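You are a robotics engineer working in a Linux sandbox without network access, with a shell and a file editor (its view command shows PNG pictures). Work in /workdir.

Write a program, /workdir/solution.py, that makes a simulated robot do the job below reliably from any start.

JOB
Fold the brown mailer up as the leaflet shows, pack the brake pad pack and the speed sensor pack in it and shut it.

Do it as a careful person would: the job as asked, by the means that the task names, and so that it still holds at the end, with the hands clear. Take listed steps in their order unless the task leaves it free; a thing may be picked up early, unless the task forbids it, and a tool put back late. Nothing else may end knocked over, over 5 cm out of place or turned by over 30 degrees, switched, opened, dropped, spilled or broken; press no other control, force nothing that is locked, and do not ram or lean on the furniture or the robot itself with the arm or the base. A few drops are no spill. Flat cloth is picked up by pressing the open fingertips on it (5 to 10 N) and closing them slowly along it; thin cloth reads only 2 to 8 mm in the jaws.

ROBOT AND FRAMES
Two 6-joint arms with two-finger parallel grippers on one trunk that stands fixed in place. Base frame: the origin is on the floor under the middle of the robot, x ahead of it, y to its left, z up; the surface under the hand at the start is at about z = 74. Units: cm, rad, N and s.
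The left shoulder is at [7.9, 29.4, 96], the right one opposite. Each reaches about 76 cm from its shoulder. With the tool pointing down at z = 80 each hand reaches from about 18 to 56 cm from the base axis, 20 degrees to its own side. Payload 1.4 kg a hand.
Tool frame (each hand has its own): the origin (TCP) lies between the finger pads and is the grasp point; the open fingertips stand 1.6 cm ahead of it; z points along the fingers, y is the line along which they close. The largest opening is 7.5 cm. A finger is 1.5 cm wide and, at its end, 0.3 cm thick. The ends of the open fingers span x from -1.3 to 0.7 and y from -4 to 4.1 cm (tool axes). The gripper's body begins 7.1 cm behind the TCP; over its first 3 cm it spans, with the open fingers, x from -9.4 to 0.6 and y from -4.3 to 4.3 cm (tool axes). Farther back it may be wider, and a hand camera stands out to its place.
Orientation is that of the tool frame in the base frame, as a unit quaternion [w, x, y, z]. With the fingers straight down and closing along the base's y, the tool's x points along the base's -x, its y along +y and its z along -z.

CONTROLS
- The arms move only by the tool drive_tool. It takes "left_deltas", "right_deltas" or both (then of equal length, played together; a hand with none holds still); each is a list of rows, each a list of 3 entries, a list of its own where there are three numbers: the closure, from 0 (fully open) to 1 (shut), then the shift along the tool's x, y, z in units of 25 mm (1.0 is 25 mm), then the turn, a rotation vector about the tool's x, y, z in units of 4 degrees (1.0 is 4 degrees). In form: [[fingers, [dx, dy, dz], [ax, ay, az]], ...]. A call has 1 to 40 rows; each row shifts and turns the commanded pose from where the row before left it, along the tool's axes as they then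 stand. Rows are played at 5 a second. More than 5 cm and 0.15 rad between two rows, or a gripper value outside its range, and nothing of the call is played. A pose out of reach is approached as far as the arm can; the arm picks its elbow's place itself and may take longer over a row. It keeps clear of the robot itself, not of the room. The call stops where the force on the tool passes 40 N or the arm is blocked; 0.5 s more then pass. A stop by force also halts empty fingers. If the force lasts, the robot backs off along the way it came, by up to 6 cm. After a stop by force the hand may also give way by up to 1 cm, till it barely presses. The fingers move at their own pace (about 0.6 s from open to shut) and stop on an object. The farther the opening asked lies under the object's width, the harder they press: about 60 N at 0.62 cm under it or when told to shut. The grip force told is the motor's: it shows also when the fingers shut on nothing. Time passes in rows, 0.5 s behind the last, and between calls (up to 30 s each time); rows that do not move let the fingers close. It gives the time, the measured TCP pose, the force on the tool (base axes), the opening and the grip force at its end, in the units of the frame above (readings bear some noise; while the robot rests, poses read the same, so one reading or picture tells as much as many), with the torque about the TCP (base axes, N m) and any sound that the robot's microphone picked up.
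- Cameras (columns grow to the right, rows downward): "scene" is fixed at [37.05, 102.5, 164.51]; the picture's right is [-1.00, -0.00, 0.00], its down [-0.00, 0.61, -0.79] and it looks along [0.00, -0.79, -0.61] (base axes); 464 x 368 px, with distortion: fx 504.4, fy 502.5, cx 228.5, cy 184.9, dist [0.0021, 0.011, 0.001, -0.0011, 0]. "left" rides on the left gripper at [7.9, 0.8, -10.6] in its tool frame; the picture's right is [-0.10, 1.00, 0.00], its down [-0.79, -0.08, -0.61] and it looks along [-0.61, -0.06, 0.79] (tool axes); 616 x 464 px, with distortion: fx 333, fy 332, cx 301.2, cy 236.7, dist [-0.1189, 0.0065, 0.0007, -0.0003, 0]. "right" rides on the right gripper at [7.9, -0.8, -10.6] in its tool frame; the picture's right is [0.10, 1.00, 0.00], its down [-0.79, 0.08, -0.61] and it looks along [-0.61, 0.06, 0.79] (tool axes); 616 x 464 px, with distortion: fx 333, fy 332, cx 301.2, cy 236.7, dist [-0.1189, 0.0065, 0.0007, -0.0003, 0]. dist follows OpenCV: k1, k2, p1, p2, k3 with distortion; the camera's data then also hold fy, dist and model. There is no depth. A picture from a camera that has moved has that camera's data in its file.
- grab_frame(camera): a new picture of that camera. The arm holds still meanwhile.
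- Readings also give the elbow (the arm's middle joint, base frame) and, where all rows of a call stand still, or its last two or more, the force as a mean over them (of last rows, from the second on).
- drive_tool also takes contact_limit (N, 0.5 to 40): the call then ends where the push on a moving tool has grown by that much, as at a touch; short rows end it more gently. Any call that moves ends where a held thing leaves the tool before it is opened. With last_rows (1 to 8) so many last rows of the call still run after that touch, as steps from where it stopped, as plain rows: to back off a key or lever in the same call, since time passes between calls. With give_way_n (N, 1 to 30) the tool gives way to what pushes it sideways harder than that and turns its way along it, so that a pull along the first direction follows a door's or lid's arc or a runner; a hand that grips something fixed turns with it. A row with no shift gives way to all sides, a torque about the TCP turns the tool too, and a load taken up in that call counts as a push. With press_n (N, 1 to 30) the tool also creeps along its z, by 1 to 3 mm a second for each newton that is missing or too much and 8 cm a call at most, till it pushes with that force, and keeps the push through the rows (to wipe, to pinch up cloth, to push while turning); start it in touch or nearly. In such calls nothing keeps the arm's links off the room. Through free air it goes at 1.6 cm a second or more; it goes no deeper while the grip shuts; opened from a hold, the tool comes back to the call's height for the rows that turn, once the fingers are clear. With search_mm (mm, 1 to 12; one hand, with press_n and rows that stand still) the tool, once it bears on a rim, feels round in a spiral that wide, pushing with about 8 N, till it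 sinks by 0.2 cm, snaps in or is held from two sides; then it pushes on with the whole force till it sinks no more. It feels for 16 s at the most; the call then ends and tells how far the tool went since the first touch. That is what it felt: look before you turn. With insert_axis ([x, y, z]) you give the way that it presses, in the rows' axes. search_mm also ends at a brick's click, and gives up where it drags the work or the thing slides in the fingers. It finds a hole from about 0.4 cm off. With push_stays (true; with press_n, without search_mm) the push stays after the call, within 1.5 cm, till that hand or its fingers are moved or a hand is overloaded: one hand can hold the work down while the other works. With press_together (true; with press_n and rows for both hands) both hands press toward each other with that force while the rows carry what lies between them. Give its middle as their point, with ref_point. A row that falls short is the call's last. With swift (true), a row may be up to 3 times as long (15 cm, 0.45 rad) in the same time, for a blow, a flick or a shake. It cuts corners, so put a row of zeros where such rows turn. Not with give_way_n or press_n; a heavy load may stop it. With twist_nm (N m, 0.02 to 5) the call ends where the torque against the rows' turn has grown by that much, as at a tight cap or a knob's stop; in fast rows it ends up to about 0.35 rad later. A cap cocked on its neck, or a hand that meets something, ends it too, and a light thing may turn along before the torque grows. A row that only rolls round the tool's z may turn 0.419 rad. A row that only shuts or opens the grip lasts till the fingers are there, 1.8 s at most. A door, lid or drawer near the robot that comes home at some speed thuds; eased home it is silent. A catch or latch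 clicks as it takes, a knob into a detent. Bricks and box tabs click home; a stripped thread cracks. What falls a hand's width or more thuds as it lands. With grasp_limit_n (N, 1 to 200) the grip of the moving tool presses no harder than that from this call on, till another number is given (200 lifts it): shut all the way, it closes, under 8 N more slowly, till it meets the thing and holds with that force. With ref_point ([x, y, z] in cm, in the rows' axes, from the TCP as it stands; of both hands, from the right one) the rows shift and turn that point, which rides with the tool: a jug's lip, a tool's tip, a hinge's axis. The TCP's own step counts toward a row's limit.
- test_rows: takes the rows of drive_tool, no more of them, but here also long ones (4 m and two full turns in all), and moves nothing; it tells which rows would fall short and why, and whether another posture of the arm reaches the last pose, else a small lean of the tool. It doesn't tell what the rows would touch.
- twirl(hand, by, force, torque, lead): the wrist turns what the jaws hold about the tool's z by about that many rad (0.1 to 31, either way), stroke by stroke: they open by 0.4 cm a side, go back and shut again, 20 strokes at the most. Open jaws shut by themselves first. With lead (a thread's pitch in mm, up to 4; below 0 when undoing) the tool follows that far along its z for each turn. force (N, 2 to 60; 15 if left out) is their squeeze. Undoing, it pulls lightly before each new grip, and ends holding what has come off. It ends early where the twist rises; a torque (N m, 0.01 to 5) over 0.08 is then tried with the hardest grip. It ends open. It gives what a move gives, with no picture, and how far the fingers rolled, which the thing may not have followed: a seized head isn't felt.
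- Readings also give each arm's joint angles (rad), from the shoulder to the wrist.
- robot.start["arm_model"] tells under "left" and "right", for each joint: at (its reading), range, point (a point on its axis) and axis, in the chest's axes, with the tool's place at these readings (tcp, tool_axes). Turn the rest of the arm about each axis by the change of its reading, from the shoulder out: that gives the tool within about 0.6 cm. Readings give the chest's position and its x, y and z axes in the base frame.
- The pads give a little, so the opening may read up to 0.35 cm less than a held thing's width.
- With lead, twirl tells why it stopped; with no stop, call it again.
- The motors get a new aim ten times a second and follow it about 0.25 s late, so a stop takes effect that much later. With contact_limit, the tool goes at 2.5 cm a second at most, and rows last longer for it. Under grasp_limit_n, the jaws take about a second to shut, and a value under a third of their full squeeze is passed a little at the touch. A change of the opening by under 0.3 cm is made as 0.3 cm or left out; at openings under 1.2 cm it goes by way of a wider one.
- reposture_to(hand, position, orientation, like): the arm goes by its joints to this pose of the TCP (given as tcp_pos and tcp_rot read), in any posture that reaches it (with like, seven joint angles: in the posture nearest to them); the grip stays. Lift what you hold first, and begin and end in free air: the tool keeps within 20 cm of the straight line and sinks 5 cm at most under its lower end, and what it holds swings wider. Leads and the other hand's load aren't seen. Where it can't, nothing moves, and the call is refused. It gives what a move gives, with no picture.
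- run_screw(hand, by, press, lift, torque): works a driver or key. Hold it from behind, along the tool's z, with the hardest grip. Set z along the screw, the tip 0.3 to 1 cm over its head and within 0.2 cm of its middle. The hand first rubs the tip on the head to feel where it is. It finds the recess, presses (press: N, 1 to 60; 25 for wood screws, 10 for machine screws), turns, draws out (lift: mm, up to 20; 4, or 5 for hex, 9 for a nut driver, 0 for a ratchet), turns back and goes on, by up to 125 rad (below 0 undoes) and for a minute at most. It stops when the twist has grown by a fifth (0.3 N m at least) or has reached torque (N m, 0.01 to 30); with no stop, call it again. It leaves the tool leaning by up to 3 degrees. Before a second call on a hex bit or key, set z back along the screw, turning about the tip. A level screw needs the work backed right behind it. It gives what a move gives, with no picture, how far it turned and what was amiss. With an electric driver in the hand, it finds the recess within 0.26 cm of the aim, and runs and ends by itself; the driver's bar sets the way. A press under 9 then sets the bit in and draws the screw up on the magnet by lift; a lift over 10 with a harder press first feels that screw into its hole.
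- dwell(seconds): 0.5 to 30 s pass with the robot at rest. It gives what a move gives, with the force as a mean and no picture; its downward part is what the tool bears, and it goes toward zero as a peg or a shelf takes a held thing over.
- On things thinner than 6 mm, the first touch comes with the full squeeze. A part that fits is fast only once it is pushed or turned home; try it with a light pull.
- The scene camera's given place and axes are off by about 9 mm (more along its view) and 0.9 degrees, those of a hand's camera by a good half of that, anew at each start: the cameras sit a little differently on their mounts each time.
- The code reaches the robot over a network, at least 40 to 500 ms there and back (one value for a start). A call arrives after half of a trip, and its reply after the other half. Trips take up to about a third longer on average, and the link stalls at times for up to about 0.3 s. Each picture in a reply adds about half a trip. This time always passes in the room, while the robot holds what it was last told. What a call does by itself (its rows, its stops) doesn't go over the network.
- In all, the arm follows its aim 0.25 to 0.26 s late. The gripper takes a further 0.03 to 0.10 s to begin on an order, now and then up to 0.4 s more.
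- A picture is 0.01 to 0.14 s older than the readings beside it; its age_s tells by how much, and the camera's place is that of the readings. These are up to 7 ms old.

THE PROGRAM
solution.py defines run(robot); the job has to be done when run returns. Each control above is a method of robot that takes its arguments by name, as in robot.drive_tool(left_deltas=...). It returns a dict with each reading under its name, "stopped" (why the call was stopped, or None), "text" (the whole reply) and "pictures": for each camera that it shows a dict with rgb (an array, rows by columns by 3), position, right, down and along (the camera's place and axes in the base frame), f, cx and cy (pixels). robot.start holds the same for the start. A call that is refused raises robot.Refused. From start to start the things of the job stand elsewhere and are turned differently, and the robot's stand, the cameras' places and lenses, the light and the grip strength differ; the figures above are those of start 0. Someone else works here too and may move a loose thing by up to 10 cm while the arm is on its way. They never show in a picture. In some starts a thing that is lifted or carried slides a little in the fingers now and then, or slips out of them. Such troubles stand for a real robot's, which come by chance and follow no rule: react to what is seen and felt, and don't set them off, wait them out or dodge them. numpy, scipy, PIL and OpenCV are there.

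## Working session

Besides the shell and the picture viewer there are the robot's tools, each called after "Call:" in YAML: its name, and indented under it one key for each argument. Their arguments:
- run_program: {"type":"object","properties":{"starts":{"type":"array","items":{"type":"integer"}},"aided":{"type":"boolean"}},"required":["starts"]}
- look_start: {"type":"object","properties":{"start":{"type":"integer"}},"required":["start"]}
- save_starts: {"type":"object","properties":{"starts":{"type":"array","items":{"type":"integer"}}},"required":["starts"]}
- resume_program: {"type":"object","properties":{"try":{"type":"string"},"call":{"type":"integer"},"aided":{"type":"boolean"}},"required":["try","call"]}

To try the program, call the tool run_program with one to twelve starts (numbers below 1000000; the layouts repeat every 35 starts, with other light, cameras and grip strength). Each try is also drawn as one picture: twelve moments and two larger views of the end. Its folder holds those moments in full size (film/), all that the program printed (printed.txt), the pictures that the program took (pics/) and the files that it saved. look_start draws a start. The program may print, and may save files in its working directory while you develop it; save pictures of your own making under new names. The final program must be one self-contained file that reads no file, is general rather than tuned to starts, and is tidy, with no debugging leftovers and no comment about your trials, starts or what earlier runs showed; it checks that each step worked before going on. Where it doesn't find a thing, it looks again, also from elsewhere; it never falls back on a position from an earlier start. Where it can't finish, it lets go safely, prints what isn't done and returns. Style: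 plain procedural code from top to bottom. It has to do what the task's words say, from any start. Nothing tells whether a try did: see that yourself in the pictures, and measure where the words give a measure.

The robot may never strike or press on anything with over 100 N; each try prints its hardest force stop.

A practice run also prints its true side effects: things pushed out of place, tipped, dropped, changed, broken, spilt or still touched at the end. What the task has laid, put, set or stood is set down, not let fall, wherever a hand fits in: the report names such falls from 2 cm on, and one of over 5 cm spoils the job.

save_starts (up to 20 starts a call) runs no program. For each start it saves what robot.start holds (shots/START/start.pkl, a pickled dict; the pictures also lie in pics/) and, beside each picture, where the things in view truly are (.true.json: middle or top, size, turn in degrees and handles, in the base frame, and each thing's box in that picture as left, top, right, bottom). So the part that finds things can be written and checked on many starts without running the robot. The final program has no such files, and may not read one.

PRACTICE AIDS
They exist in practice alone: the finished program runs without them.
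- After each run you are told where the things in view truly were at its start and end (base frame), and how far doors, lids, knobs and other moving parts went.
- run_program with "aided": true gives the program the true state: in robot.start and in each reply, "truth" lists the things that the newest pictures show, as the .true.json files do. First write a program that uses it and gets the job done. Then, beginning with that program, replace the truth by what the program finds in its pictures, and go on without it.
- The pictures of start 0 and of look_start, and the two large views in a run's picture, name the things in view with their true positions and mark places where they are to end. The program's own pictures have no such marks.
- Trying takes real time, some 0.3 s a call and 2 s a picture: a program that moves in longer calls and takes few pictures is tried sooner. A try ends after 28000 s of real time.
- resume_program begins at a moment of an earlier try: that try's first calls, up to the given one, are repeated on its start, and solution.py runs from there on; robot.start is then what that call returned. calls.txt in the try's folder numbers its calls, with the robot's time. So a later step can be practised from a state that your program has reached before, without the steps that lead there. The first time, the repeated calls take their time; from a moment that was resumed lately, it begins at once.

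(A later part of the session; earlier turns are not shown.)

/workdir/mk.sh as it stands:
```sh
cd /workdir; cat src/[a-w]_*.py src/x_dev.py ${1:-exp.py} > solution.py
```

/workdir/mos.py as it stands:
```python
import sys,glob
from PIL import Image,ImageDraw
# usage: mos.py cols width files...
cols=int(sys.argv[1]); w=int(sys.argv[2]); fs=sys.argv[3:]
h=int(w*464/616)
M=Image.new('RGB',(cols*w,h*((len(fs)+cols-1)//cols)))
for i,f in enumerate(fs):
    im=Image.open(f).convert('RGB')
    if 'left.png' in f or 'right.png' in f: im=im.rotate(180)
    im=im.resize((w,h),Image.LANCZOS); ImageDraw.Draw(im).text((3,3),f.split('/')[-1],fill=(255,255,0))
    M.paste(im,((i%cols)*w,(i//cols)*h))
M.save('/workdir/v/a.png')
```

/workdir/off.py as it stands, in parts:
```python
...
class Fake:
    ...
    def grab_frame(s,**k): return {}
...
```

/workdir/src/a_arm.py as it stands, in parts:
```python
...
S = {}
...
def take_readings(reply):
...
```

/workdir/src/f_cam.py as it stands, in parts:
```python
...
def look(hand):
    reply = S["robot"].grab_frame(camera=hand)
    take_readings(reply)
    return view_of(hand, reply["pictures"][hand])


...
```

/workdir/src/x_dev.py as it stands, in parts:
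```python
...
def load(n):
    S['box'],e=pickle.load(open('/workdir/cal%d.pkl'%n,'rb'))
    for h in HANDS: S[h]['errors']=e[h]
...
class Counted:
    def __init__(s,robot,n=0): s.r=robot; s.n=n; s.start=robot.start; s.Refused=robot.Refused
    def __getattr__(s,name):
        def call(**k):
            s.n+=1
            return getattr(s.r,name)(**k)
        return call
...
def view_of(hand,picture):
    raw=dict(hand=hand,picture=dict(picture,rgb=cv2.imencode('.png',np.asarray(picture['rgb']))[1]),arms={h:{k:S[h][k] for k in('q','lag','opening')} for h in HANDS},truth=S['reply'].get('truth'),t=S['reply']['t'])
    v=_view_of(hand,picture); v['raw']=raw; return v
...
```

Call:
run_program:
  starts: [7]
  aided: true

```text
start 7: the program crashed; ended at 9 s after 3 calls; force stops 0; side effects: none; picture: runs/068_start7/film.png
truly, at the start (base frame, cm): brown mailer middle [30.7, -22.2, 74.1], turned -129.0 degrees; brake pad pack middle [58.4, -17.5, 74.8], turned -28.0 degrees; brown mailer inside top [31.0, -22.4, 74.3], turned -129.0 degrees; speed sensor pack middle [24.6, -50.2, 74.8], turned -131.0 degrees; brown mailer right outer wall middle [23.0, -31.7, 74.1], turned to -0.0 degrees (shut 90.0, open 0.0); brown mailer right back ear middle [30.1, -36.4, 74.1], turned to 0.0 degrees (shut 90.0, open 0.0); brown mailer right wall top middle [21.0, -34.3, 74.1], turned to 0.0 degrees (shut 90.0, open 0.0); brown mailer right inner wall middle [19.0, -36.7, 74.1], turned to 0.0 degrees (shut 90.0, open 0.0); brown mailer left front ear middle [31.3, -7.9, 74.1], turned to -0.0 degrees (shut 90.0, open 0.0); brown mailer right front ear middle [16.9, -25.9, 74.1], turned to -0.0 degrees (shut 90.0, open 0.0); brown mailer back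 wall middle [37.4, -27.5, 74.1], turned to -0.0 degrees (shut 90.0, open 0.0); brown mailer right lid wing middle [37.5, -40.9, 74.1], turned to 0.0 degrees (shut 90.0, open 0.0); brown mailer left wall top middle [40.3, -10.1, 74.1], turned to 0.0 degrees (shut 90.0, open 0.0); brown mailer left inner wall middle [42.3, -7.6, 74.1], turned to 0.0 degrees (shut 90.0, open 0.0); brown mailer left outer wall middle [38.3, -12.6, 74.1], turned to -0.0 degrees (shut 90.0, open 0.0); brown mailer front wall middle [24.0, -16.8, 74.1], turned to 0.0 degrees (shut 90.0, open 0.0)
truly, at the end (base frame, cm): brown mailer middle [30.7, -22.2, 74.1], turned -129.0 degrees; brake pad pack middle [58.4, -17.5, 74.8], turned -28.0 degrees; brown mailer inside top [31.0, -22.4, 74.3], turned -129.0 degrees; speed sensor pack middle [24.6, -50.2, 74.8], turned -131.0 degrees; brown mailer back wall middle [37.4, -27.5, 74.1], turned to -0.0 degrees (shut 90.0, open 0.0); brown mailer lid middle [43.9, -32.8, 74.1], turned to -0.0 degrees (shut 90.0, open 0.0); brown mailer left back ear middle [44.4, -18.5, 74.1], turned to 0.0 degrees (shut 90.0, open 0.0); brown mailer left lid wing middle [50.4, -24.8, 74.1], turned to 0.0 degrees (shut 90.0, open 0.0); brown mailer right back ear middle [30.1, -36.4, 74.1], turned to 0.0 degrees (shut 90.0, open 0.0); brown mailer right lid wing middle [37.5, -40.9, 74.1], turned to 0.0 degrees (shut 90.0, open 0.0); brown mailer left outer wall middle [38.3, -12.6, 74.1], turned to -0.0 degrees (shut 90.0, open 0.0); brown mailer tuck flap middle [50.2, -37.8, 74.1], turned to -0.0 degrees (shut 90.0, open 0.0); brown mailer right outer wall middle [23.0, -31.7, 74.1], turned to -0.0 degrees (shut 90.0, open 0.0); brown mailer left wall top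 middle [40.3, -10.1, 74.1], turned to 0.0 degrees (shut 90.0, open 0.0); brown mailer front wall middle [24.0, -16.8, 74.1], turned to 0.0 degrees (shut 90.0, open 0.0); brown mailer right wall top middle [21.0, -34.3, 74.1], turned to 0.0 degrees (shut 90.0, open 0.0)
truly, parts that move: brown mailer right outer wall turns from 90 (shut) to 0 (open) degrees: -0 at the start, -0 to -0 on the way, -0 at the end; brown mailer right back ear turns from 90 (shut) to 0 (open) degrees: 0 at the start, 0 to 0 on the way, 0 at the end; brown mailer right wall top turns from 90 (shut) to 0 (open) degrees: 0 at the start, 0 to 0 on the way, 0 at the end; brown mailer right inner wall turns from 90 (shut) to 0 (open) degrees: 0 at the start, 0 to 0 on the way, 0 at the end; brown mailer left front ear turns from 90 (shut) to 0 (open) degrees: -0 at the start, -0 to -0 on the way, -0 at the end; brown mailer right front ear turns from 90 (shut) to 0 (open) degrees: -0 at the start, -0 to -0 on the way, -0 at the end; brown mailer back wall turns from 90 (shut) to 0 (open) degrees: -0 at the start, -0 to -0 on the way, -0 at the end; brown mailer right lid wing turns from 90 (shut) to 0 (open) degrees: 0 at the start, 0 to 0 on the way, 0 at the end
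Traceback (most recent call last):
  File "solution.py", line 1500, in run
    views=look_round((0.7,-0.1,-0.9))+[look(h) for h in HANDS]
          ~~~~~~~~~~^^^^^^^^^^^^^^^^^
  File "solution.py", line 1405, in look_round
    views.append(look(hand))
                 ~~~~^^^^^^
  File "solution.py", line 647, in look
    take_readings(reply)
    ~~~~~~~~~~~~~^^^^^^^
  File "solution.py", line 144, in take_readings
    arm, j, side = S[hand], reply[hand + "_joint angles"], SIDE[hand]
                            ~~~~~^^^^^^^^^^^^^^^^^^^^^^^^
KeyError: 'left_joint angles'
```

```bash
cd /workdir; grep -n "def look" -A14 old/src_066/b_cam.py; grep -n "def view_of" -A14 old/src_066/b_cam.py; ls runs/068_start7/pics; cat runs/068_start7/pics/*left.json | tail -30 | tr -d '\n ' | cut -c1-900
```

```text
37:def look(camera):
38-    picture = S["robot"].grab_frame(camera=camera)["pictures"][camera]
39-    view = {"camera": camera, "rgb": np.asarray(picture["rgb"]), "f": picture["f"], "fy": picture.get("fy", picture["f"]),
40-            "cx": picture["cx"], "cy": picture["cy"], "dist": picture.get("dist", [0.0] * 5)}
41-    if camera in HANDS:
42-        view.update(q=S[camera]["q"].copy(), lag=S[camera]["lag"].copy(), opening=S[camera]["opening"])
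43-        view["p"], view["R"] = camera_pose(view)
44-    else:
45-        view["p"], view["R"] = np.array(picture["position"], float), frame(picture["along"], picture["right"])
46-    return view
000_left.json
000_left.png
000_right.json
000_right.png
000_scene.json
000_scene.png
004_left.json
004_left.png
{"position":[19.38,0.06,105.74],"right":[0.1125,0.9937,-0.0024],"down":[0.7692,-0.0855,0.6333],"along":[0.629,-0.0731,-0.7739],"f":333.0,"cx":301.2,"cy":236.7,"fy":332.0,"dist":[-0.1189,0.0065,0.0007,-0.0003,0],"model":"radial","age_s":0.086}{"position":[17.62,41.05,115.85],"right":[-0.5637,0.8254,0.0325],"down":[0.4495,0.2735,0.8504],"along":[0.693,0.4939,-0.5252],"f":333.0,"cx":301.2,"cy":236.7,"fy":332.0,"dist":[-0.1189,0.0065,0.0007,-0.0003,0],"model":"radial","age_s":0.087}
```

```bash
cd /workdir; python3 - <<'E'
s=open('src/f_cam.py').read()
s=s.replace('''    reply = S["robot"].grab_frame(camera=hand)
    take_readings(reply)
    return view_of(hand, reply["pictures"][hand])''','''    return view_of(hand, S["robot"].grab_frame(camera=hand)["pictures"][hand])''')
open('src/f_cam.py','w').write(s)
s=open('src/x_dev.py').read()
s=s.replace("truth=S['reply'].get('truth')","truth=getattr(S['robot'],'last',{}).get('truth')")
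s=s.replace("            return getattr(s.r,name)(**k)","            s.last=getattr(s.r,name)(**k)\n            return s.last")
s=s.replace("s.r=robot;","s.r=robot; s.last=robot.start;")
open('src/x_dev.py','w').write(s)
E
sh mk.sh
```

```text
(no output)
```

Call:
run_program:
  starts: [7]
  aided: true

```text
start 7: the program ran to its end; ended at 66 s after 35 calls; force stops 0; side effects: none; picture: runs/069_start7/film.png
truly, at the start (base frame, cm): brown mailer middle [30.7, -22.2, 74.1], turned -129.0 degrees; brake pad pack middle [58.4, -17.5, 74.8], turned -28.0 degrees; brown mailer inside top [31.0, -22.4, 74.3], turned -129.0 degrees; speed sensor pack middle [24.6, -50.2, 74.8], turned -131.0 degrees; brown mailer right outer wall middle [23.0, -31.7, 74.1], turned to -0.0 degrees (shut 90.0, open 0.0); brown mailer right back ear middle [30.1, -36.4, 74.1], turned to 0.0 degrees (shut 90.0, open 0.0); brown mailer right wall top middle [21.0, -34.3, 74.1], turned to 0.0 degrees (shut 90.0, open 0.0); brown mailer right inner wall middle [19.0, -36.7, 74.1], turned to 0.0 degrees (shut 90.0, open 0.0); brown mailer left front ear middle [31.3, -7.9, 74.1], turned to -0.0 degrees (shut 90.0, open 0.0); brown mailer right front ear middle [16.9, -25.9, 74.1], turned to -0.0 degrees (shut 90.0, open 0.0); brown mailer back wall middle [37.4, -27.5, 74.1], turned to -0.0 degrees (shut 90.0, open 0.0); brown mailer right lid wing middle [37.5, -40.9, 74.1], turned to 0.0 degrees (shut 90.0, open 0.0); brown mailer left wall top middle [40.3, -10.1, 74.1], turned to 0.0 degrees (shut 90.0, open 0.0); brown mailer left inner wall middle [42.3, -7.6, 74.1], turned to 0.0 degrees (shut 90.0, open 0.0); brown mailer left outer wall middle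 [38.3, -12.6, 74.1], turned to -0.0 degrees (shut 90.0, open 0.0); brown mailer front wall middle [24.0, -16.8, 74.1], turned to 0.0 degrees (shut 90.0, open 0.0)
truly, at the end (base frame, cm): brown mailer middle [30.7, -22.2, 74.1], turned -129.0 degrees; brake pad pack middle [58.4, -17.5, 74.8], turned -28.0 degrees; brown mailer inside top [31.0, -22.4, 74.3], turned -129.0 degrees; speed sensor pack middle [24.6, -50.2, 74.8], turned -131.0 degrees; brown mailer back wall middle [37.4, -27.5, 74.1], turned to -0.0 degrees (shut 90.0, open 0.0); brown mailer lid middle [43.9, -32.8, 74.1], turned to -0.0 degrees (shut 90.0, open 0.0); brown mailer left back ear middle [44.4, -18.5, 74.1], turned to 0.0 degrees (shut 90.0, open 0.0); brown mailer left lid wing middle [50.4, -24.8, 74.1], turned to 0.0 degrees (shut 90.0, open 0.0); brown mailer right back ear middle [30.1, -36.4, 74.1], turned to 0.0 degrees (shut 90.0, open 0.0); brown mailer right lid wing middle [37.5, -40.9, 74.1], turned to 0.0 degrees (shut 90.0, open 0.0); brown mailer left outer wall middle [38.3, -12.6, 74.1], turned to -0.0 degrees (shut 90.0, open 0.0); brown mailer tuck flap middle [50.2, -37.8, 74.1], turned to -0.0 degrees (shut 90.0, open 0.0); brown mailer right outer wall middle [23.0, -31.7, 74.1], turned to -0.0 degrees (shut 90.0, open 0.0); brown mailer left wall top middle [40.3, -10.1, 74.1], turned to 0.0 degrees (shut 90.0, open 0.0); brown mailer front wall middle [24.0, -16.8, 74.1], turned to 0.0 degrees (shut 90.0, open 0.0); brown mailer right wall top middle [21.0, -34.3, 74.1], turned to 0.0 degrees (shut 90.0, open 0.0)
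truly, parts that move: brown mailer right outer wall turns from 90 (shut) to 0 (open) degrees: -0 at the start, -0 to -0 on the way, -0 at the end; brown mailer right back ear turns from 90 (shut) to 0 (open) degrees: 0 at the start, 0 to 0 on the way, 0 at the end; brown mailer right wall top turns from 90 (shut) to 0 (open) degrees: 0 at the start, 0 to 0 on the way, 0 at the end; brown mailer right inner wall turns from 90 (shut) to 0 (open) degrees: 0 at the start, 0 to 0 on the way, 0 at the end; brown mailer left front ear turns from 90 (shut) to 0 (open) degrees: -0 at the start, -0 to -0 on the way, -0 at the end; brown mailer right front ear turns from 90 (shut) to 0 (open) degrees: -0 at the start, -0 to -0 on the way, -0 at the end; brown mailer back wall turns from 90 (shut) to 0 (open) degrees: -0 at the start, -0 to -0 on the way, -0 at the end; brown mailer right lid wing turns from 90 (shut) to 0 (open) degrees: 0 at the start, 0 to 0 on the way, 0 at the end
```

```bash
cd /workdir; cat runs/069_start7/printed.txt; python3 mos.py 4 330 $(ls runs/069_start7/pics/*.png | grep -v 000_)
```

```text
(no output)
```

View /workdir/v/a.png

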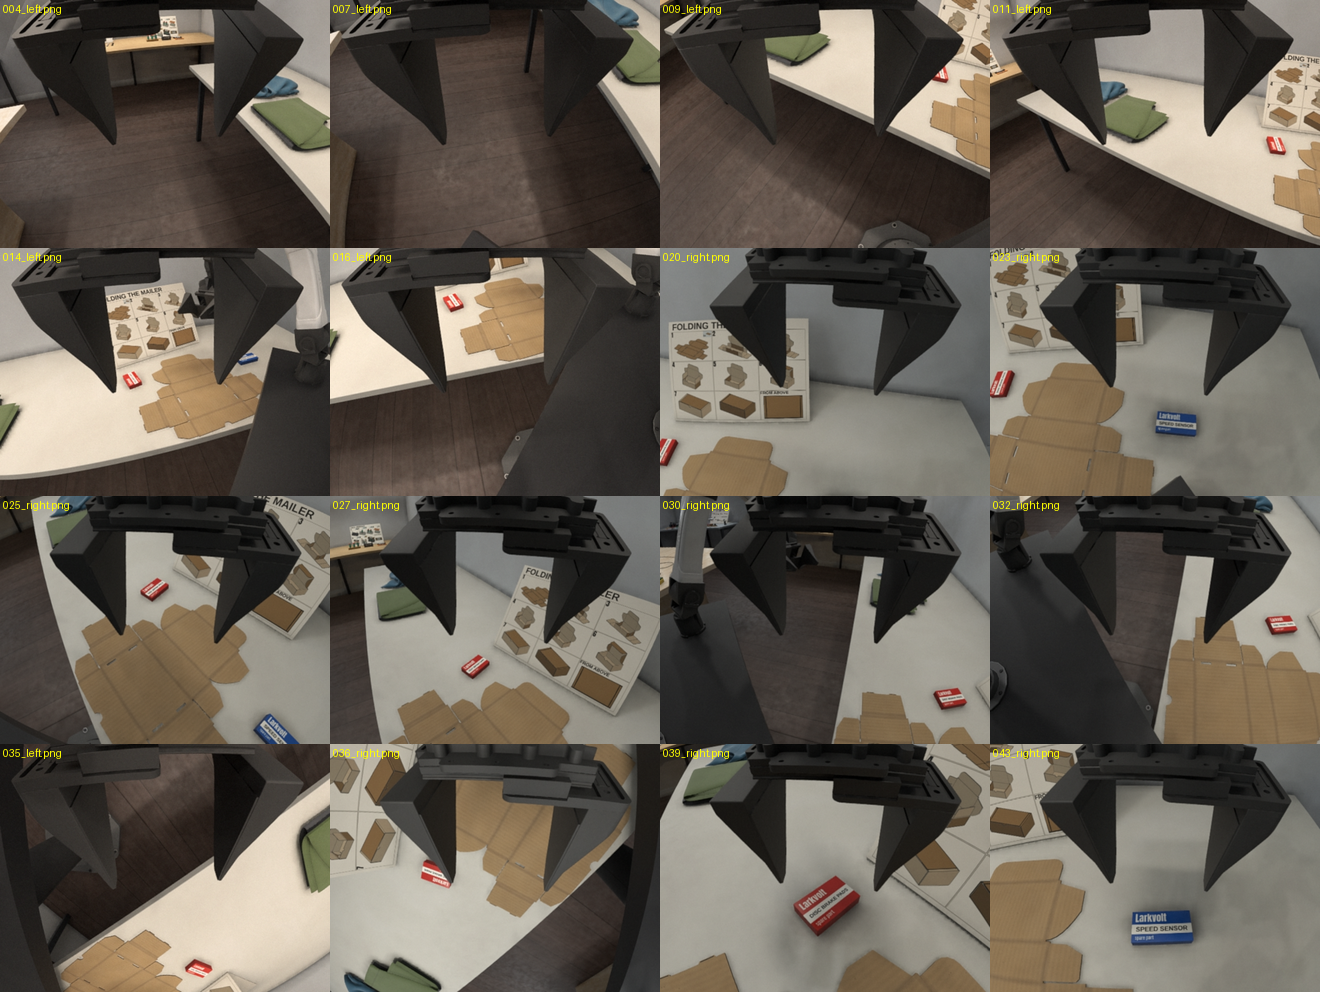

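Call:
run_program:
  starts: [13,4,2,17,9]
  aided: true

```text
start 13: the program crashed; ended at 4 s after 1 calls; force stops 0; side effects: palm is still touched; picture: runs/070_start13/film.png
truly, at the start (base frame, cm): brown mailer middle [27.2, 40.3, 74.1], turned -170.0 degrees; brake pad pack middle [1.4, 56.0, 74.8], turned -91.0 degrees; brown mailer inside top [27.3, 39.9, 74.3], turned -170.0 degrees; speed sensor pack middle [40.5, 9.7, 74.8], turned -143.0 degrees; brown mailer back wall middle [28.7, 31.8, 74.1], turned to -0.0 degrees (shut 90.0, open 0.0); brown mailer tuck flap middle [31.6, 15.7, 74.1], turned to -0.0 degrees (shut 90.0, open 0.0); brown mailer left back ear middle [40.0, 34.0, 74.1], turned to 0.0 degrees (shut 90.0, open 0.0); brown mailer left outer wall middle [39.3, 42.4, 74.1], turned to -0.0 degrees (shut 90.0, open 0.0); brown mailer left wall top middle [42.5, 43.0, 74.1], turned to 0.0 degrees (shut 90.0, open 0.0); brown mailer front wall middle [25.8, 48.7, 74.1], turned to 0.0 degrees (shut 90.0, open 0.0); brown mailer lid middle [30.2, 23.6, 74.1], turned to -0.0 degrees (shut 90.0, open 0.0); brown mailer left front ear middle [37.1, 50.5, 74.1], turned to -0.0 degrees (shut 90.0, open 0.0); brown mailer left lid wing middle [40.4, 25.3, 74.1], turned to 0.0 degrees (shut 90.0, open 0.0); brown mailer left inner wall middle [45.6, 43.5, 74.1], turned to 0.0 degrees (shut 90.0, open 0.0); brown mailer right back ear middle [17.4, 30.0, 74.1], turned to 0.0 degrees (shut 90.0, open 0.0); brown mailer right outer wall middle [15.2, 38.1, 74.1], turned to -0.0 degrees (shut 90.0, open 0.0)
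truly, at the end (base frame, cm): brown mailer middle [27.2, 40.3, 74.1], turned -170.0 degrees; brake pad pack middle [1.4, 56.0, 74.8], turned -91.0 degrees; brown mailer inside top [27.3, 39.9, 74.3], turned -170.0 degrees; speed sensor pack middle [40.5, 9.7, 74.8], turned -143.0 degrees; brown mailer back wall middle [28.7, 31.8, 74.1], turned to -0.0 degrees (shut 90.0, open 0.0); brown mailer left back ear middle [40.0, 34.0, 74.1], turned to 0.0 degrees (shut 90.0, open 0.0); brown mailer left outer wall middle [39.3, 42.4, 74.1], turned to -0.0 degrees (shut 90.0, open 0.0); brown mailer left wall top middle [42.5, 43.0, 74.1], turned to 0.0 degrees (shut 90.0, open 0.0); brown mailer front wall middle [25.8, 48.7, 74.1], turned to 0.0 degrees (shut 90.0, open 0.0); brown mailer lid middle [30.2, 23.6, 74.1], turned to -0.0 degrees (shut 90.0, open 0.0); brown mailer left front ear middle [37.1, 50.5, 74.1], turned to -0.0 degrees (shut 90.0, open 0.0); brown mailer left lid wing middle [40.4, 25.3, 74.1], turned to 0.0 degrees (shut 90.0, open 0.0); brown mailer left inner wall middle [45.6, 43.5, 74.1], turned to 0.0 degrees (shut 90.0, open 0.0); brown mailer right outer wall middle [15.2, 38.1, 74.1], turned to -0.0 degrees (shut 90.0, open 0.0); brown mailer right lid wing middle [20.0, 21.7, 74.1], turned to 0.0 degrees (shut 90.0, open 0.0); brown mailer right front ear middle [14.5, 46.6, 74.1], turned to -0.0 degrees (shut 90.0, open 0.0)
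truly, parts that move: brown mailer back wall turns from 90 (shut) to 0 (open) degrees: -0 at the start, -0 to -0 on the way, -0 at the end; brown mailer tuck flap turns from 90 (shut) to 0 (open) degrees: -0 at the start, -0 to -0 on the way, -0 at the end; brown mailer left back ear turns from 90 (shut) to 0 (open) degrees: 0 at the start, 0 to 0 on the way, 0 at the end; brown mailer left outer wall turns from 90 (shut) to 0 (open) degrees: -0 at the start, -0 to -0 on the way, -0 at the end; brown mailer left wall top turns from 90 (shut) to 0 (open) degrees: 0 at the start, 0 to 0 on the way, 0 at the end; brown mailer front wall turns from 90 (shut) to 0 (open) degrees: 0 at the start, 0 to 0 on the way, 0 at the end; brown mailer lid turns from 90 (shut) to 0 (open) degrees: -0 at the start, -0 to -0 on the way, -0 at the end; brown mailer left front ear turns from 90 (shut) to 0 (open) degrees: -0 at the start, -0 to -0 on the way, -0 at the end
t4 STOP stopped in row 13 (right hand): the arm was blocked (upper arm on something []
Traceback (most recent call last):
  File "solution.py", line 1499, in run
    views=look_round((0.7,-0.1,-0.9))+[look(h) for h in HANDS]
          ~~~~~~~~~~^^^^^^^^^^^^^^^^^
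  File "solution.py", line 1399, in look_round
    withdraw([OTHER[hand]])
    ~~~~~~~~^^^^^^^^^^^^^^^
  File "solution.py", line 919, in withdraw
    travel(hand, rest_stop(hand))
    ~~~~~~^^^^^^^^^^^^^^^^^^^^^^^
  File "solution.py", line 561, in travel
    raise Hitch("the %s arm was stopped on its way" % hand)
<run_path>.Hitch: the right arm was stopped on its way

start 4: the program ran to its end; ended at 70 s after 35 calls; force stops 0; side effects: none; picture: runs/070_start4/film.png
truly, at the start (base frame, cm): brown mailer middle [45.1, -20.3, 74.1], turned 153.0 degrees; brake pad pack middle [61.9, -4.9, 74.8], turned -6.0 degrees; brown mailer inside top [45.0, -20.6, 74.3], turned 153.0 degrees; speed sensor pack middle [31.7, -59.2, 74.8], turned -96.0 degrees; brown mailer tuck flap middle [33.9, -42.5, 74.1], turned to -0.0 degrees (shut 90.0, open 0.0); brown mailer right lid wing middle [28.2, -30.8, 74.1], turned to 0.0 degrees (shut 90.0, open 0.0); brown mailer lid middle [37.5, -35.4, 74.1], turned to -0.0 degrees (shut 90.0, open 0.0); brown mailer back wall middle [41.3, -27.9, 74.1], turned to -0.0 degrees (shut 90.0, open 0.0); brown mailer right back ear middle [31.1, -22.6, 74.1], turned to 0.0 degrees (shut 90.0, open 0.0); brown mailer left lid wing middle [46.7, -40.1, 74.1], turned to 0.0 degrees (shut 90.0, open 0.0); brown mailer left back ear middle [51.6, -33.0, 74.1], turned to 0.0 degrees (shut 90.0, open 0.0); brown mailer right outer wall middle [34.2, -14.7, 74.1], turned to -0.0 degrees (shut 90.0, open 0.0); brown mailer right wall top middle [31.3, -13.3, 74.1], turned to -0.0 degrees (shut 90.0, open 0.0); brown mailer right inner wall middle [28.5, -11.8, 74.1], turned to -0.0 degrees (shut 90.0, open 0.0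); brown mailer left outer wall middle [56.1, -25.8, 74.1], turned to -0.0 degrees (shut 90.0, open 0.0); brown mailer left wall top middle [59.0, -27.3, 74.1], turned to 0.0 degrees (shut 90.0, open 0.0)
truly, at the end (base frame, cm): brown mailer middle [45.1, -20.3, 74.1], turned 153.0 degrees; brake pad pack middle [61.9, -4.9, 74.8], turned -6.0 degrees; brown mailer inside top [45.0, -20.6, 74.3], turned 153.0 degrees; speed sensor pack middle [31.7, -59.2, 74.8], turned -96.0 degrees; brown mailer back wall middle [41.3, -27.9, 74.1], turned to -0.0 degrees (shut 90.0, open 0.0); brown mailer lid middle [37.5, -35.4, 74.1], turned to -0.0 degrees (shut 90.0, open 0.0); brown mailer right back ear middle [31.1, -22.6, 74.1], turned to 0.0 degrees (shut 90.0, open 0.0); brown mailer right lid wing middle [28.2, -30.8, 74.1], turned to 0.0 degrees (shut 90.0, open 0.0); brown mailer left back ear middle [51.6, -33.0, 74.1], turned to 0.0 degrees (shut 90.0, open 0.0); brown mailer right outer wall middle [34.2, -14.7, 74.1], turned to -0.0 degrees (shut 90.0, open 0.0); brown mailer left lid wing middle [46.7, -40.1, 74.1], turned to 0.0 degrees (shut 90.0, open 0.0); brown mailer tuck flap middle [33.9, -42.5, 74.1], turned to -0.0 degrees (shut 90.0, open 0.0); brown mailer right wall top middle [31.3, -13.3, 74.1], turned to -0.0 degrees (shut 90.0, open 0.0); brown mailer left outer wall middle [56.1, -25.8, 74.1], turned to -0.0 degrees (shut 90.0, open 0.0); brown mailer front wall middle [49.0, -12.7, 74.1], turned to 0.0 degrees (shut 90.0, open 0.0); brown mailer right inner wall middle [28.5, -11.8, 74.1], turned to -0.0 degrees (shut 90.0, open 0.0)
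truly, parts that move: brown mailer tuck flap turns from 90 (shut) to 0 (open) degrees: -0 at the start, -0 to -0 on the way, -0 at the end; brown mailer right lid wing turns from 90 (shut) to 0 (open) degrees: 0 at the start, 0 to 0 on the way, 0 at the end; brown mailer lid turns from 90 (shut) to 0 (open) degrees: -0 at the start, -0 to -0 on the way, -0 at the end; brown mailer back wall turns from 90 (shut) to 0 (open) degrees: -0 at the start, -0 to -0 on the way, -0 at the end; brown mailer right back ear turns from 90 (shut) to 0 (open) degrees: 0 at the start, 0 to 0 on the way, 0 at the end; brown mailer left lid wing turns from 90 (shut) to 0 (open) degrees: 0 at the start, 0 to 0 on the way, 0 at the end; brown mailer left back ear turns from 90 (shut) to 0 (open) degrees: 0 at the start, 0 to 0 on the way, 0 at the end; brown mailer right outer wall turns from 90 (shut) to 0 (open) degrees: -0 at the start, -0 to -0 on the way, -0 at the end

start 2: the program ran to its end; ended at 64 s after 35 calls; force stops 0; side effects: none; picture: runs/070_start2/film.png
truly, at the start (base frame, cm): brown mailer middle [52.5, -7.0, 74.1], turned 73.0 degrees; brake pad pack middle [43.0, 28.3, 74.8], turned -77.0 degrees; brown mailer inside top [52.1, -6.9, 74.3], turned 73.0 degrees; speed sensor pack middle [32.5, -28.8, 74.8], turned -44.0 degrees; brown mailer left back ear middle [41.0, -15.5, 74.1], turned to 0.0 degrees (shut 90.0, open 0.0); brown mailer left lid wing middle [33.1, -11.8, 74.1], turned to 0.0 degrees (shut 90.0, open 0.0); brown mailer right lid wing middle [39.3, 7.9, 74.1], turned to 0.0 degrees (shut 90.0, open 0.0); brown mailer tuck flap middle [28.6, 0.4, 74.1], turned to -0.0 degrees (shut 90.0, open 0.0); brown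 mailer left wall top middle [47.8, -21.8, 74.1], turned to 0.0 degrees (shut 90.0, open 0.0); brown mailer left outer wall middle [48.8, -18.7, 74.1], turned to -0.0 degrees (shut 90.0, open 0.0); brown mailer lid middle [36.3, -2.0, 74.1], turned to -0.0 degrees (shut 90.0, open 0.0); brown mailer left inner wall middle [46.9, -24.8, 74.1], turned to 0.0 degrees (shut 90.0, open 0.0); brown mailer back wall middle [44.3, -4.5, 74.1], turned to -0.0 degrees (shut 90.0, open 0.0); brown mailer right back ear middle [47.9, 6.4, 74.1], turned to 0.0 degrees (shut 90.0, open 0.0); brown mailer left front ear middle [57.1, -20.5, 74.1], turned to -0.0 degrees (shut 90.0, open 0.0); brown mailer right outer wall middle [56.1, 4.7, 74.1], turned to -0.0 degrees (shut 90.0, open 0.0)
truly, at the end (base frame, cm): brown mailer middle [52.5, -7.0, 74.1], turned 73.0 degrees; brake pad pack middle [43.0, 28.3, 74.8], turned -77.0 degrees; brown mailer inside top [52.1, -6.9, 74.3], turned 73.0 degrees; speed sensor pack middle [32.5, -28.8, 74.8], turned -44.0 degrees; brown mailer left inner wall middle [46.9, -24.8, 74.1], turned to 0.0 degrees (shut 90.0, open 0.0); brown mailer left wall top middle [47.8, -21.8, 74.1], turned to 0.0 degrees (shut 90.0, open 0.0); brown mailer left back ear middle [41.0, -15.5, 74.1], turned to 0.0 degrees (shut 90.0, open 0.0); brown mailer left outer wall middle [48.8, -18.7, 74.1], turned to -0.0 degrees (shut 90.0, open 0.0); brown mailer left lid wing middle [33.1, -11.8, 74.1], turned to 0.0 degrees (shut 90.0, open 0.0); brown mailer left front ear middle [57.1, -20.5, 74.1], turned to -0.0 degrees (shut 90.0, open 0.0); brown mailer right lid wing middle [39.3, 7.9, 74.1], turned to 0.0 degrees (shut 90.0, open 0.0); brown mailer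 right back ear middle [47.9, 6.4, 74.1], turned to 0.0 degrees (shut 90.0, open 0.0); brown mailer back wall middle [44.3, -4.5, 74.1], turned to -0.0 degrees (shut 90.0, open 0.0); brown mailer lid middle [36.3, -2.0, 74.1], turned to -0.0 degrees (shut 90.0, open 0.0); brown mailer right inner wall middle [58.0, 10.8, 74.1], turned to 0.0 degrees (shut 90.0, open 0.0); brown mailer right wall top middle [57.1, 7.7, 74.1], turned to 0.0 degrees (shut 90.0, open 0.0)
truly, parts that move: brown mailer left back ear turns from 90 (shut) to 0 (open) degrees: 0 at the start, 0 to 0 on the way, 0 at the end; brown mailer left lid wing turns from 90 (shut) to 0 (open) degrees: 0 at the start, 0 to 0 on the way, 0 at the end; brown mailer right lid wing turns from 90 (shut) to 0 (open) degrees: 0 at the start, 0 to 0 on the way, 0 at the end; brown mailer tuck flap turns from 90 (shut) to 0 (open) degrees: -0 at the start, -0 to -0 on the way, -0 at the end; brown mailer left wall top turns from 90 (shut) to 0 (open) degrees: 0 at the start, 0 to 0 on the way, 0 at the end; brown mailer left outer wall turns from 90 (shut) to 0 (open) degrees: -0 at the start, -0 to -0 on the way, -0 at the end; brown mailer lid turns from 90 (shut) to 0 (open) degrees: -0 at the start, -0 to -0 on the way, -0 at the end; brown mailer left inner wall turns from 90 (shut) to 0 (open) degrees: 0 at the start, 0 to 0 on the way, 0 at the end

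start 17: the program ran to its end; ended at 73 s after 35 calls; force stops 0; side effects: none; picture: runs/070_start17/film.png
truly, at the start (base frame, cm): brown mailer middle [36.0, 2.6, 74.1], turned -81.0 degrees; brake pad pack middle [48.6, 31.4, 74.8], turned -123.0 degrees; brown mailer inside top [36.4, 2.7, 74.3], turned -81.0 degrees; speed sensor pack middle [46.2, -37.2, 74.8], turned -73.0 degrees; brown mailer right inner wall middle [38.9, -15.8, 74.1], turned to 0.0 degrees (shut 90.0, open 0.0); brown mailer right wall top middle [38.4, -12.7, 74.1], turned to 0.0 degrees (shut 90.0, open 0.0); brown mailer right outer wall middle [37.9, -9.5, 74.1], turned to -0.0 degrees (shut 90.0, open 0.0); brown mailer right front ear middle [29.5, -10.1, 74.1], turned to -0.0 degrees (shut 90.0, open 0.0); brown mailer right back ear middle [46.1, -7.4, 74.1], turned to 0.0 degrees (shut 90.0, open 0.0); brown mailer front wall middle [27.6, 1.3, 74.1], turned to 0.0 degrees (shut 90.0, open 0.0); brown mailer right lid wing middle [54.4, -4.9, 74.1], turned to 0.0 degrees (shut 90.0, open 0.0); brown mailer back wall middle [44.5, 3.9, 74.1], turned to -0.0 degrees (shut 90.0, open 0.0); brown mailer lid middle [52.7, 5.2, 74.1], turned to -0.0 degrees (shut 90.0, open 0.0); leaflet middle [71.5, -17.5, 87.3], turned -98.0 degrees; brown mailer left front ear middle [25.9, 12.6, 74.1], turned to -0.0 degrees (shut 90.0, open 0.0); brown mailer left inner wall middle [33.1, 21.0, 74.1], turned to 0.0 degrees (shut 90.0, open 0.0)
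truly, at the end (base frame, cm): brown mailer middle [36.0, 2.6, 74.1], turned -81.0 degrees; brake pad pack middle [48.6, 31.4, 74.8], turned -123.0 degrees; brown mailer inside top [36.4, 2.7, 74.3], turned -81.0 degrees; speed sensor pack middle [46.2, -37.2, 74.8], turned -73.0 degrees; brown mailer left inner wall middle [33.1, 21.0, 74.1], turned to 0.0 degrees (shut 90.0, open 0.0); brown mailer right inner wall middle [38.9, -15.8, 74.1], turned to 0.0 degrees (shut 90.0, open 0.0); brown mailer left wall top middle [33.6, 17.9, 74.1], turned to 0.0 degrees (shut 90.0, open 0.0); brown mailer right wall top middle [38.4, -12.7, 74.1], turned to 0.0 degrees (shut 90.0, open 0.0); brown mailer left back ear middle [42.5, 15.3, 74.1], turned to 0.0 degrees (shut 90.0, open 0.0); brown mailer left outer wall middle [34.1, 14.7, 74.1], turned to -0.0 degrees (shut 90.0, open 0.0); brown mailer right outer wall middle [37.9, -9.5, 74.1], turned to -0.0 degrees (shut 90.0, open 0.0); brown mailer right front ear middle [29.5, -10.1, 74.1], turned to -0.0 degrees (shut 90.0, open 0.0); brown mailer left lid wing middle [51.2, 15.5, 74.1], turned to 0.0 degrees (shut 90.0, open 0.0); brown mailer left front ear middle [25.9, 12.6, 74.1], turned to -0.0 degrees (shut 90.0, open 0.0); brown mailer right back ear middle [46.1, -7.4, 74.1], turned to 0.0 degrees (shut 90.0, open 0.0); brown mailer back wall middle [44.5, 3.9, 74.1], turned to -0.0 degrees (shut 90.0, open 0.0)
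truly, parts that move: brown mailer right inner wall turns from 90 (shut) to 0 (open) degrees: 0 at the start, 0 to 0 on the way, 0 at the end; brown mailer right wall top turns from 90 (shut) to 0 (open) degrees: 0 at the start, 0 to 0 on the way, 0 at the end; brown mailer right outer wall turns from 90 (shut) to 0 (open) degrees: -0 at the start, -0 to -0 on the way, -0 at the end; brown mailer right front ear turns from 90 (shut) to 0 (open) degrees: -0 at the start, -0 to -0 on the way, -0 at the end; brown mailer right back ear turns from 90 (shut) to 0 (open) degrees: 0 at the start, 0 to 0 on the way, 0 at the end; brown mailer front wall turns from 90 (shut) to 0 (open) degrees: 0 at the start, 0 to 0 on the way, 0 at the end; brown mailer right lid wing turns from 90 (shut) to 0 (open) degrees: 0 at the start, 0 to 0 on the way, 0 at the end; brown mailer back wall turns from 90 (shut) to 0 (open) degrees: -0 at the start, -0 to -0 on the way, -0 at the end

start 9: the program ran to its end; ended at 74 s after 35 calls; force stops 0; side effects: none; picture: runs/070_start9/film.png
truly, at the start (base frame, cm): brown mailer middle [40.2, 9.8, 74.1], turned 155.0 degrees; brake pad pack middle [37.3, 33.0, 74.8], turned 123.0 degrees; brown mailer inside top [40.0, 9.5, 74.3], turned 155.0 degrees; speed sensor pack middle [52.9, -28.7, 74.8], turned 92.0 degrees; brown mailer lid middle [33.0, -5.5, 74.1], turned to -0.0 degrees (shut 90.0, open 0.0); brown mailer tuck flap middle [29.6, -12.8, 74.1], turned to -0.0 degrees (shut 90.0, open 0.0); brown mailer left lid wing middle [42.3, -10.0, 74.1], turned to 0.0 degrees (shut 90.0, open 0.0); brown mailer right lid wing middle [23.6, -1.2, 74.1], turned to 0.0 degrees (shut 90.0, open 0.0);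 brown mailer back wall middle [36.6, 2.1, 74.1], turned to -0.0 degrees (shut 90.0, open 0.0); brown mailer right outer wall middle [29.1, 15.0, 74.1], turned to -0.0 degrees (shut 90.0, open 0.0); brown mailer right wall top middle [26.2, 16.4, 74.1], turned to 0.0 degrees (shut 90.0, open 0.0); brown mailer left back ear middle [47.0, -2.7, 74.1], turned to 0.0 degrees (shut 90.0, open 0.0); brown mailer right back ear middle [26.2, 7.1, 74.1], turned to 0.0 degrees (shut 90.0, open 0.0); brown mailer right inner wall middle [23.3, 17.7, 74.1], turned to 0.0 degrees (shut 90.0, open 0.0); brown mailer right front ear middle [33.4, 22.3, 74.1], turned to -0.0 degrees (shut 90.0, open 0.0); brown mailer front wall middle [43.8, 17.5, 74.1], turned to 0.0 degrees (shut 90.0, open 0.0)
truly, at the end (base frame, cm): brown mailer middle [40.2, 9.8, 74.1], turned 155.0 degrees; brake pad pack middle [37.3, 33.0, 74.8], turned 123.0 degrees; brown mailer inside top [40.0, 9.5, 74.3], turned 155.0 degrees; speed sensor pack middle [52.9, -28.7, 74.8], turned 92.0 degrees; brown mailer right front ear middle [33.4, 22.3, 74.1], turned to -0.0 degrees (shut 90.0, open 0.0); brown mailer front wall middle [43.8, 17.5, 74.1], turned to 0.0 degrees (shut 90.0, open 0.0); brown mailer right outer wall middle [29.1, 15.0, 74.1], turned to -0.0 degrees (shut 90.0, open 0.0); brown mailer right wall top middle [26.2, 16.4, 74.1], turned to 0.0 degrees (shut 90.0, open 0.0); brown mailer right inner wall middle [23.3, 17.7, 74.1], turned to 0.0 degrees (shut 90.0, open 0.0); brown mailer tuck flap middle [29.6, -12.8, 74.1], turned to -0.0 degrees (shut 90.0, open 0.0); brown mailer left lid wing middle [42.3, -10.0, 74.1], turned to 0.0 degrees (shut 90.0, open 0.0); brown mailer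 left front ear middle [54.2, 12.6, 74.1], turned to -0.0 degrees (shut 90.0, open 0.0); brown mailer right back ear middle [26.2, 7.1, 74.1], turned to 0.0 degrees (shut 90.0, open 0.0); brown mailer lid middle [33.0, -5.5, 74.1], turned to -0.0 degrees (shut 90.0, open 0.0); brown mailer back wall middle [36.6, 2.1, 74.1], turned to -0.0 degrees (shut 90.0, open 0.0); brown mailer left outer wall middle [51.3, 4.6, 74.1], turned to -0.0 degrees (shut 90.0, open 0.0)
truly, parts that move: brown mailer lid turns from 90 (shut) to 0 (open) degrees: -0 at the start, -0 to -0 on the way, -0 at the end; brown mailer tuck flap turns from 90 (shut) to 0 (open) degrees: -0 at the start, -0 to -0 on the way, -0 at the end; brown mailer left lid wing turns from 90 (shut) to 0 (open) degrees: 0 at the start, 0 to 0 on the way, 0 at the end; brown mailer right lid wing turns from 90 (shut) to 0 (open) degrees: 0 at the start, 0 to 0 on the way, 0 at the end; brown mailer back wall turns from 90 (shut) to 0 (open) degrees: -0 at the start, -0 to -0 on the way, -0 at the end; brown mailer right outer wall turns from 90 (shut) to 0 (open) degrees: -0 at the start, -0 to -0 on the way, -0 at the end; brown mailer right wall top turns from 90 (shut) to 0 (open) degrees: 0 at the start, 0 to 0 on the way, 0 at the end; brown mailer left back ear turns from 90 (shut) to 0 (open) degrees: 0 at the start, 0 to 0 on the way, 0 at the end
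```

```bash
cd /workdir; ls runs/070_start13/film | head -30; python3 mos.py 2 616 runs/070_start13/pics/000_scene.png $(ls runs/070_start13/film/* | tail -2) runs/070_start13/pics/000_right.png; python3 - <<'E'
import json,glob
for f in glob.glob('/workdir/shots/*/pics/*.true.json'):
    for t in json.load(open(f))['things']:
        if not t['name'].startswith('brown') and not t['name'].endswith('pack'): print(f.split('/')[3],t['name'],t['centre'],t['size'])
E
```

```text
00_0s.png
01_0s.png
02_0s.png
03_0s.png
04_0s.png
05_0s.png
06_4s.png
07_4s.png
08_4s.png
09_4s.png
10_4s.png
11_4s.png
17 leaflet [71.5, -17.5, 87.3] [42.0, 19.3, 26.5]
17 leaflet [71.5, -17.5, 87.3] [42.0, 19.3, 26.5]
17 leaflet [71.5, -17.5, 87.3] [42.0, 19.3, 26.5]
6 folded riding shorts [48.8, 69.0, 76.4] [31.7, 27.8, 1.6]
6 folded riding shorts [48.1, 69.3, 74.8] [31.7, 27.8, 1.6]
6 folded riding shorts [48.8, 69.0, 76.4] [31.7, 27.8, 1.6]
6 folded riding shorts [48.1, 69.3, 74.8] [31.7, 27.8, 1.6]
6 folded riding shorts [48.8, 69.0, 76.4] [31.7, 27.8, 1.6]
6 folded riding shorts [48.1, 69.3, 74.8] [31.7, 27.8, 1.6]
12 folded riding shorts [38.8, 79.0, 76.4] [31.7, 27.8, 1.6]
12 folded riding shorts [38.1, 79.3, 74.8] [31.7, 27.8, 1.6]
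12 folded riding shorts [38.8, 79.0, 76.4] [31.7, 27.8, 1.6]
12 folded riding shorts [38.1, 79.3, 74.8] [31.7, 27.8, 1.6]
12 folded riding shorts [38.8, 79.0, 76.4] [31.7, 27.8, 1.6]
12 folded riding shorts [38.1, 79.3, 74.8] [31.7, 27.8, 1.6]
```

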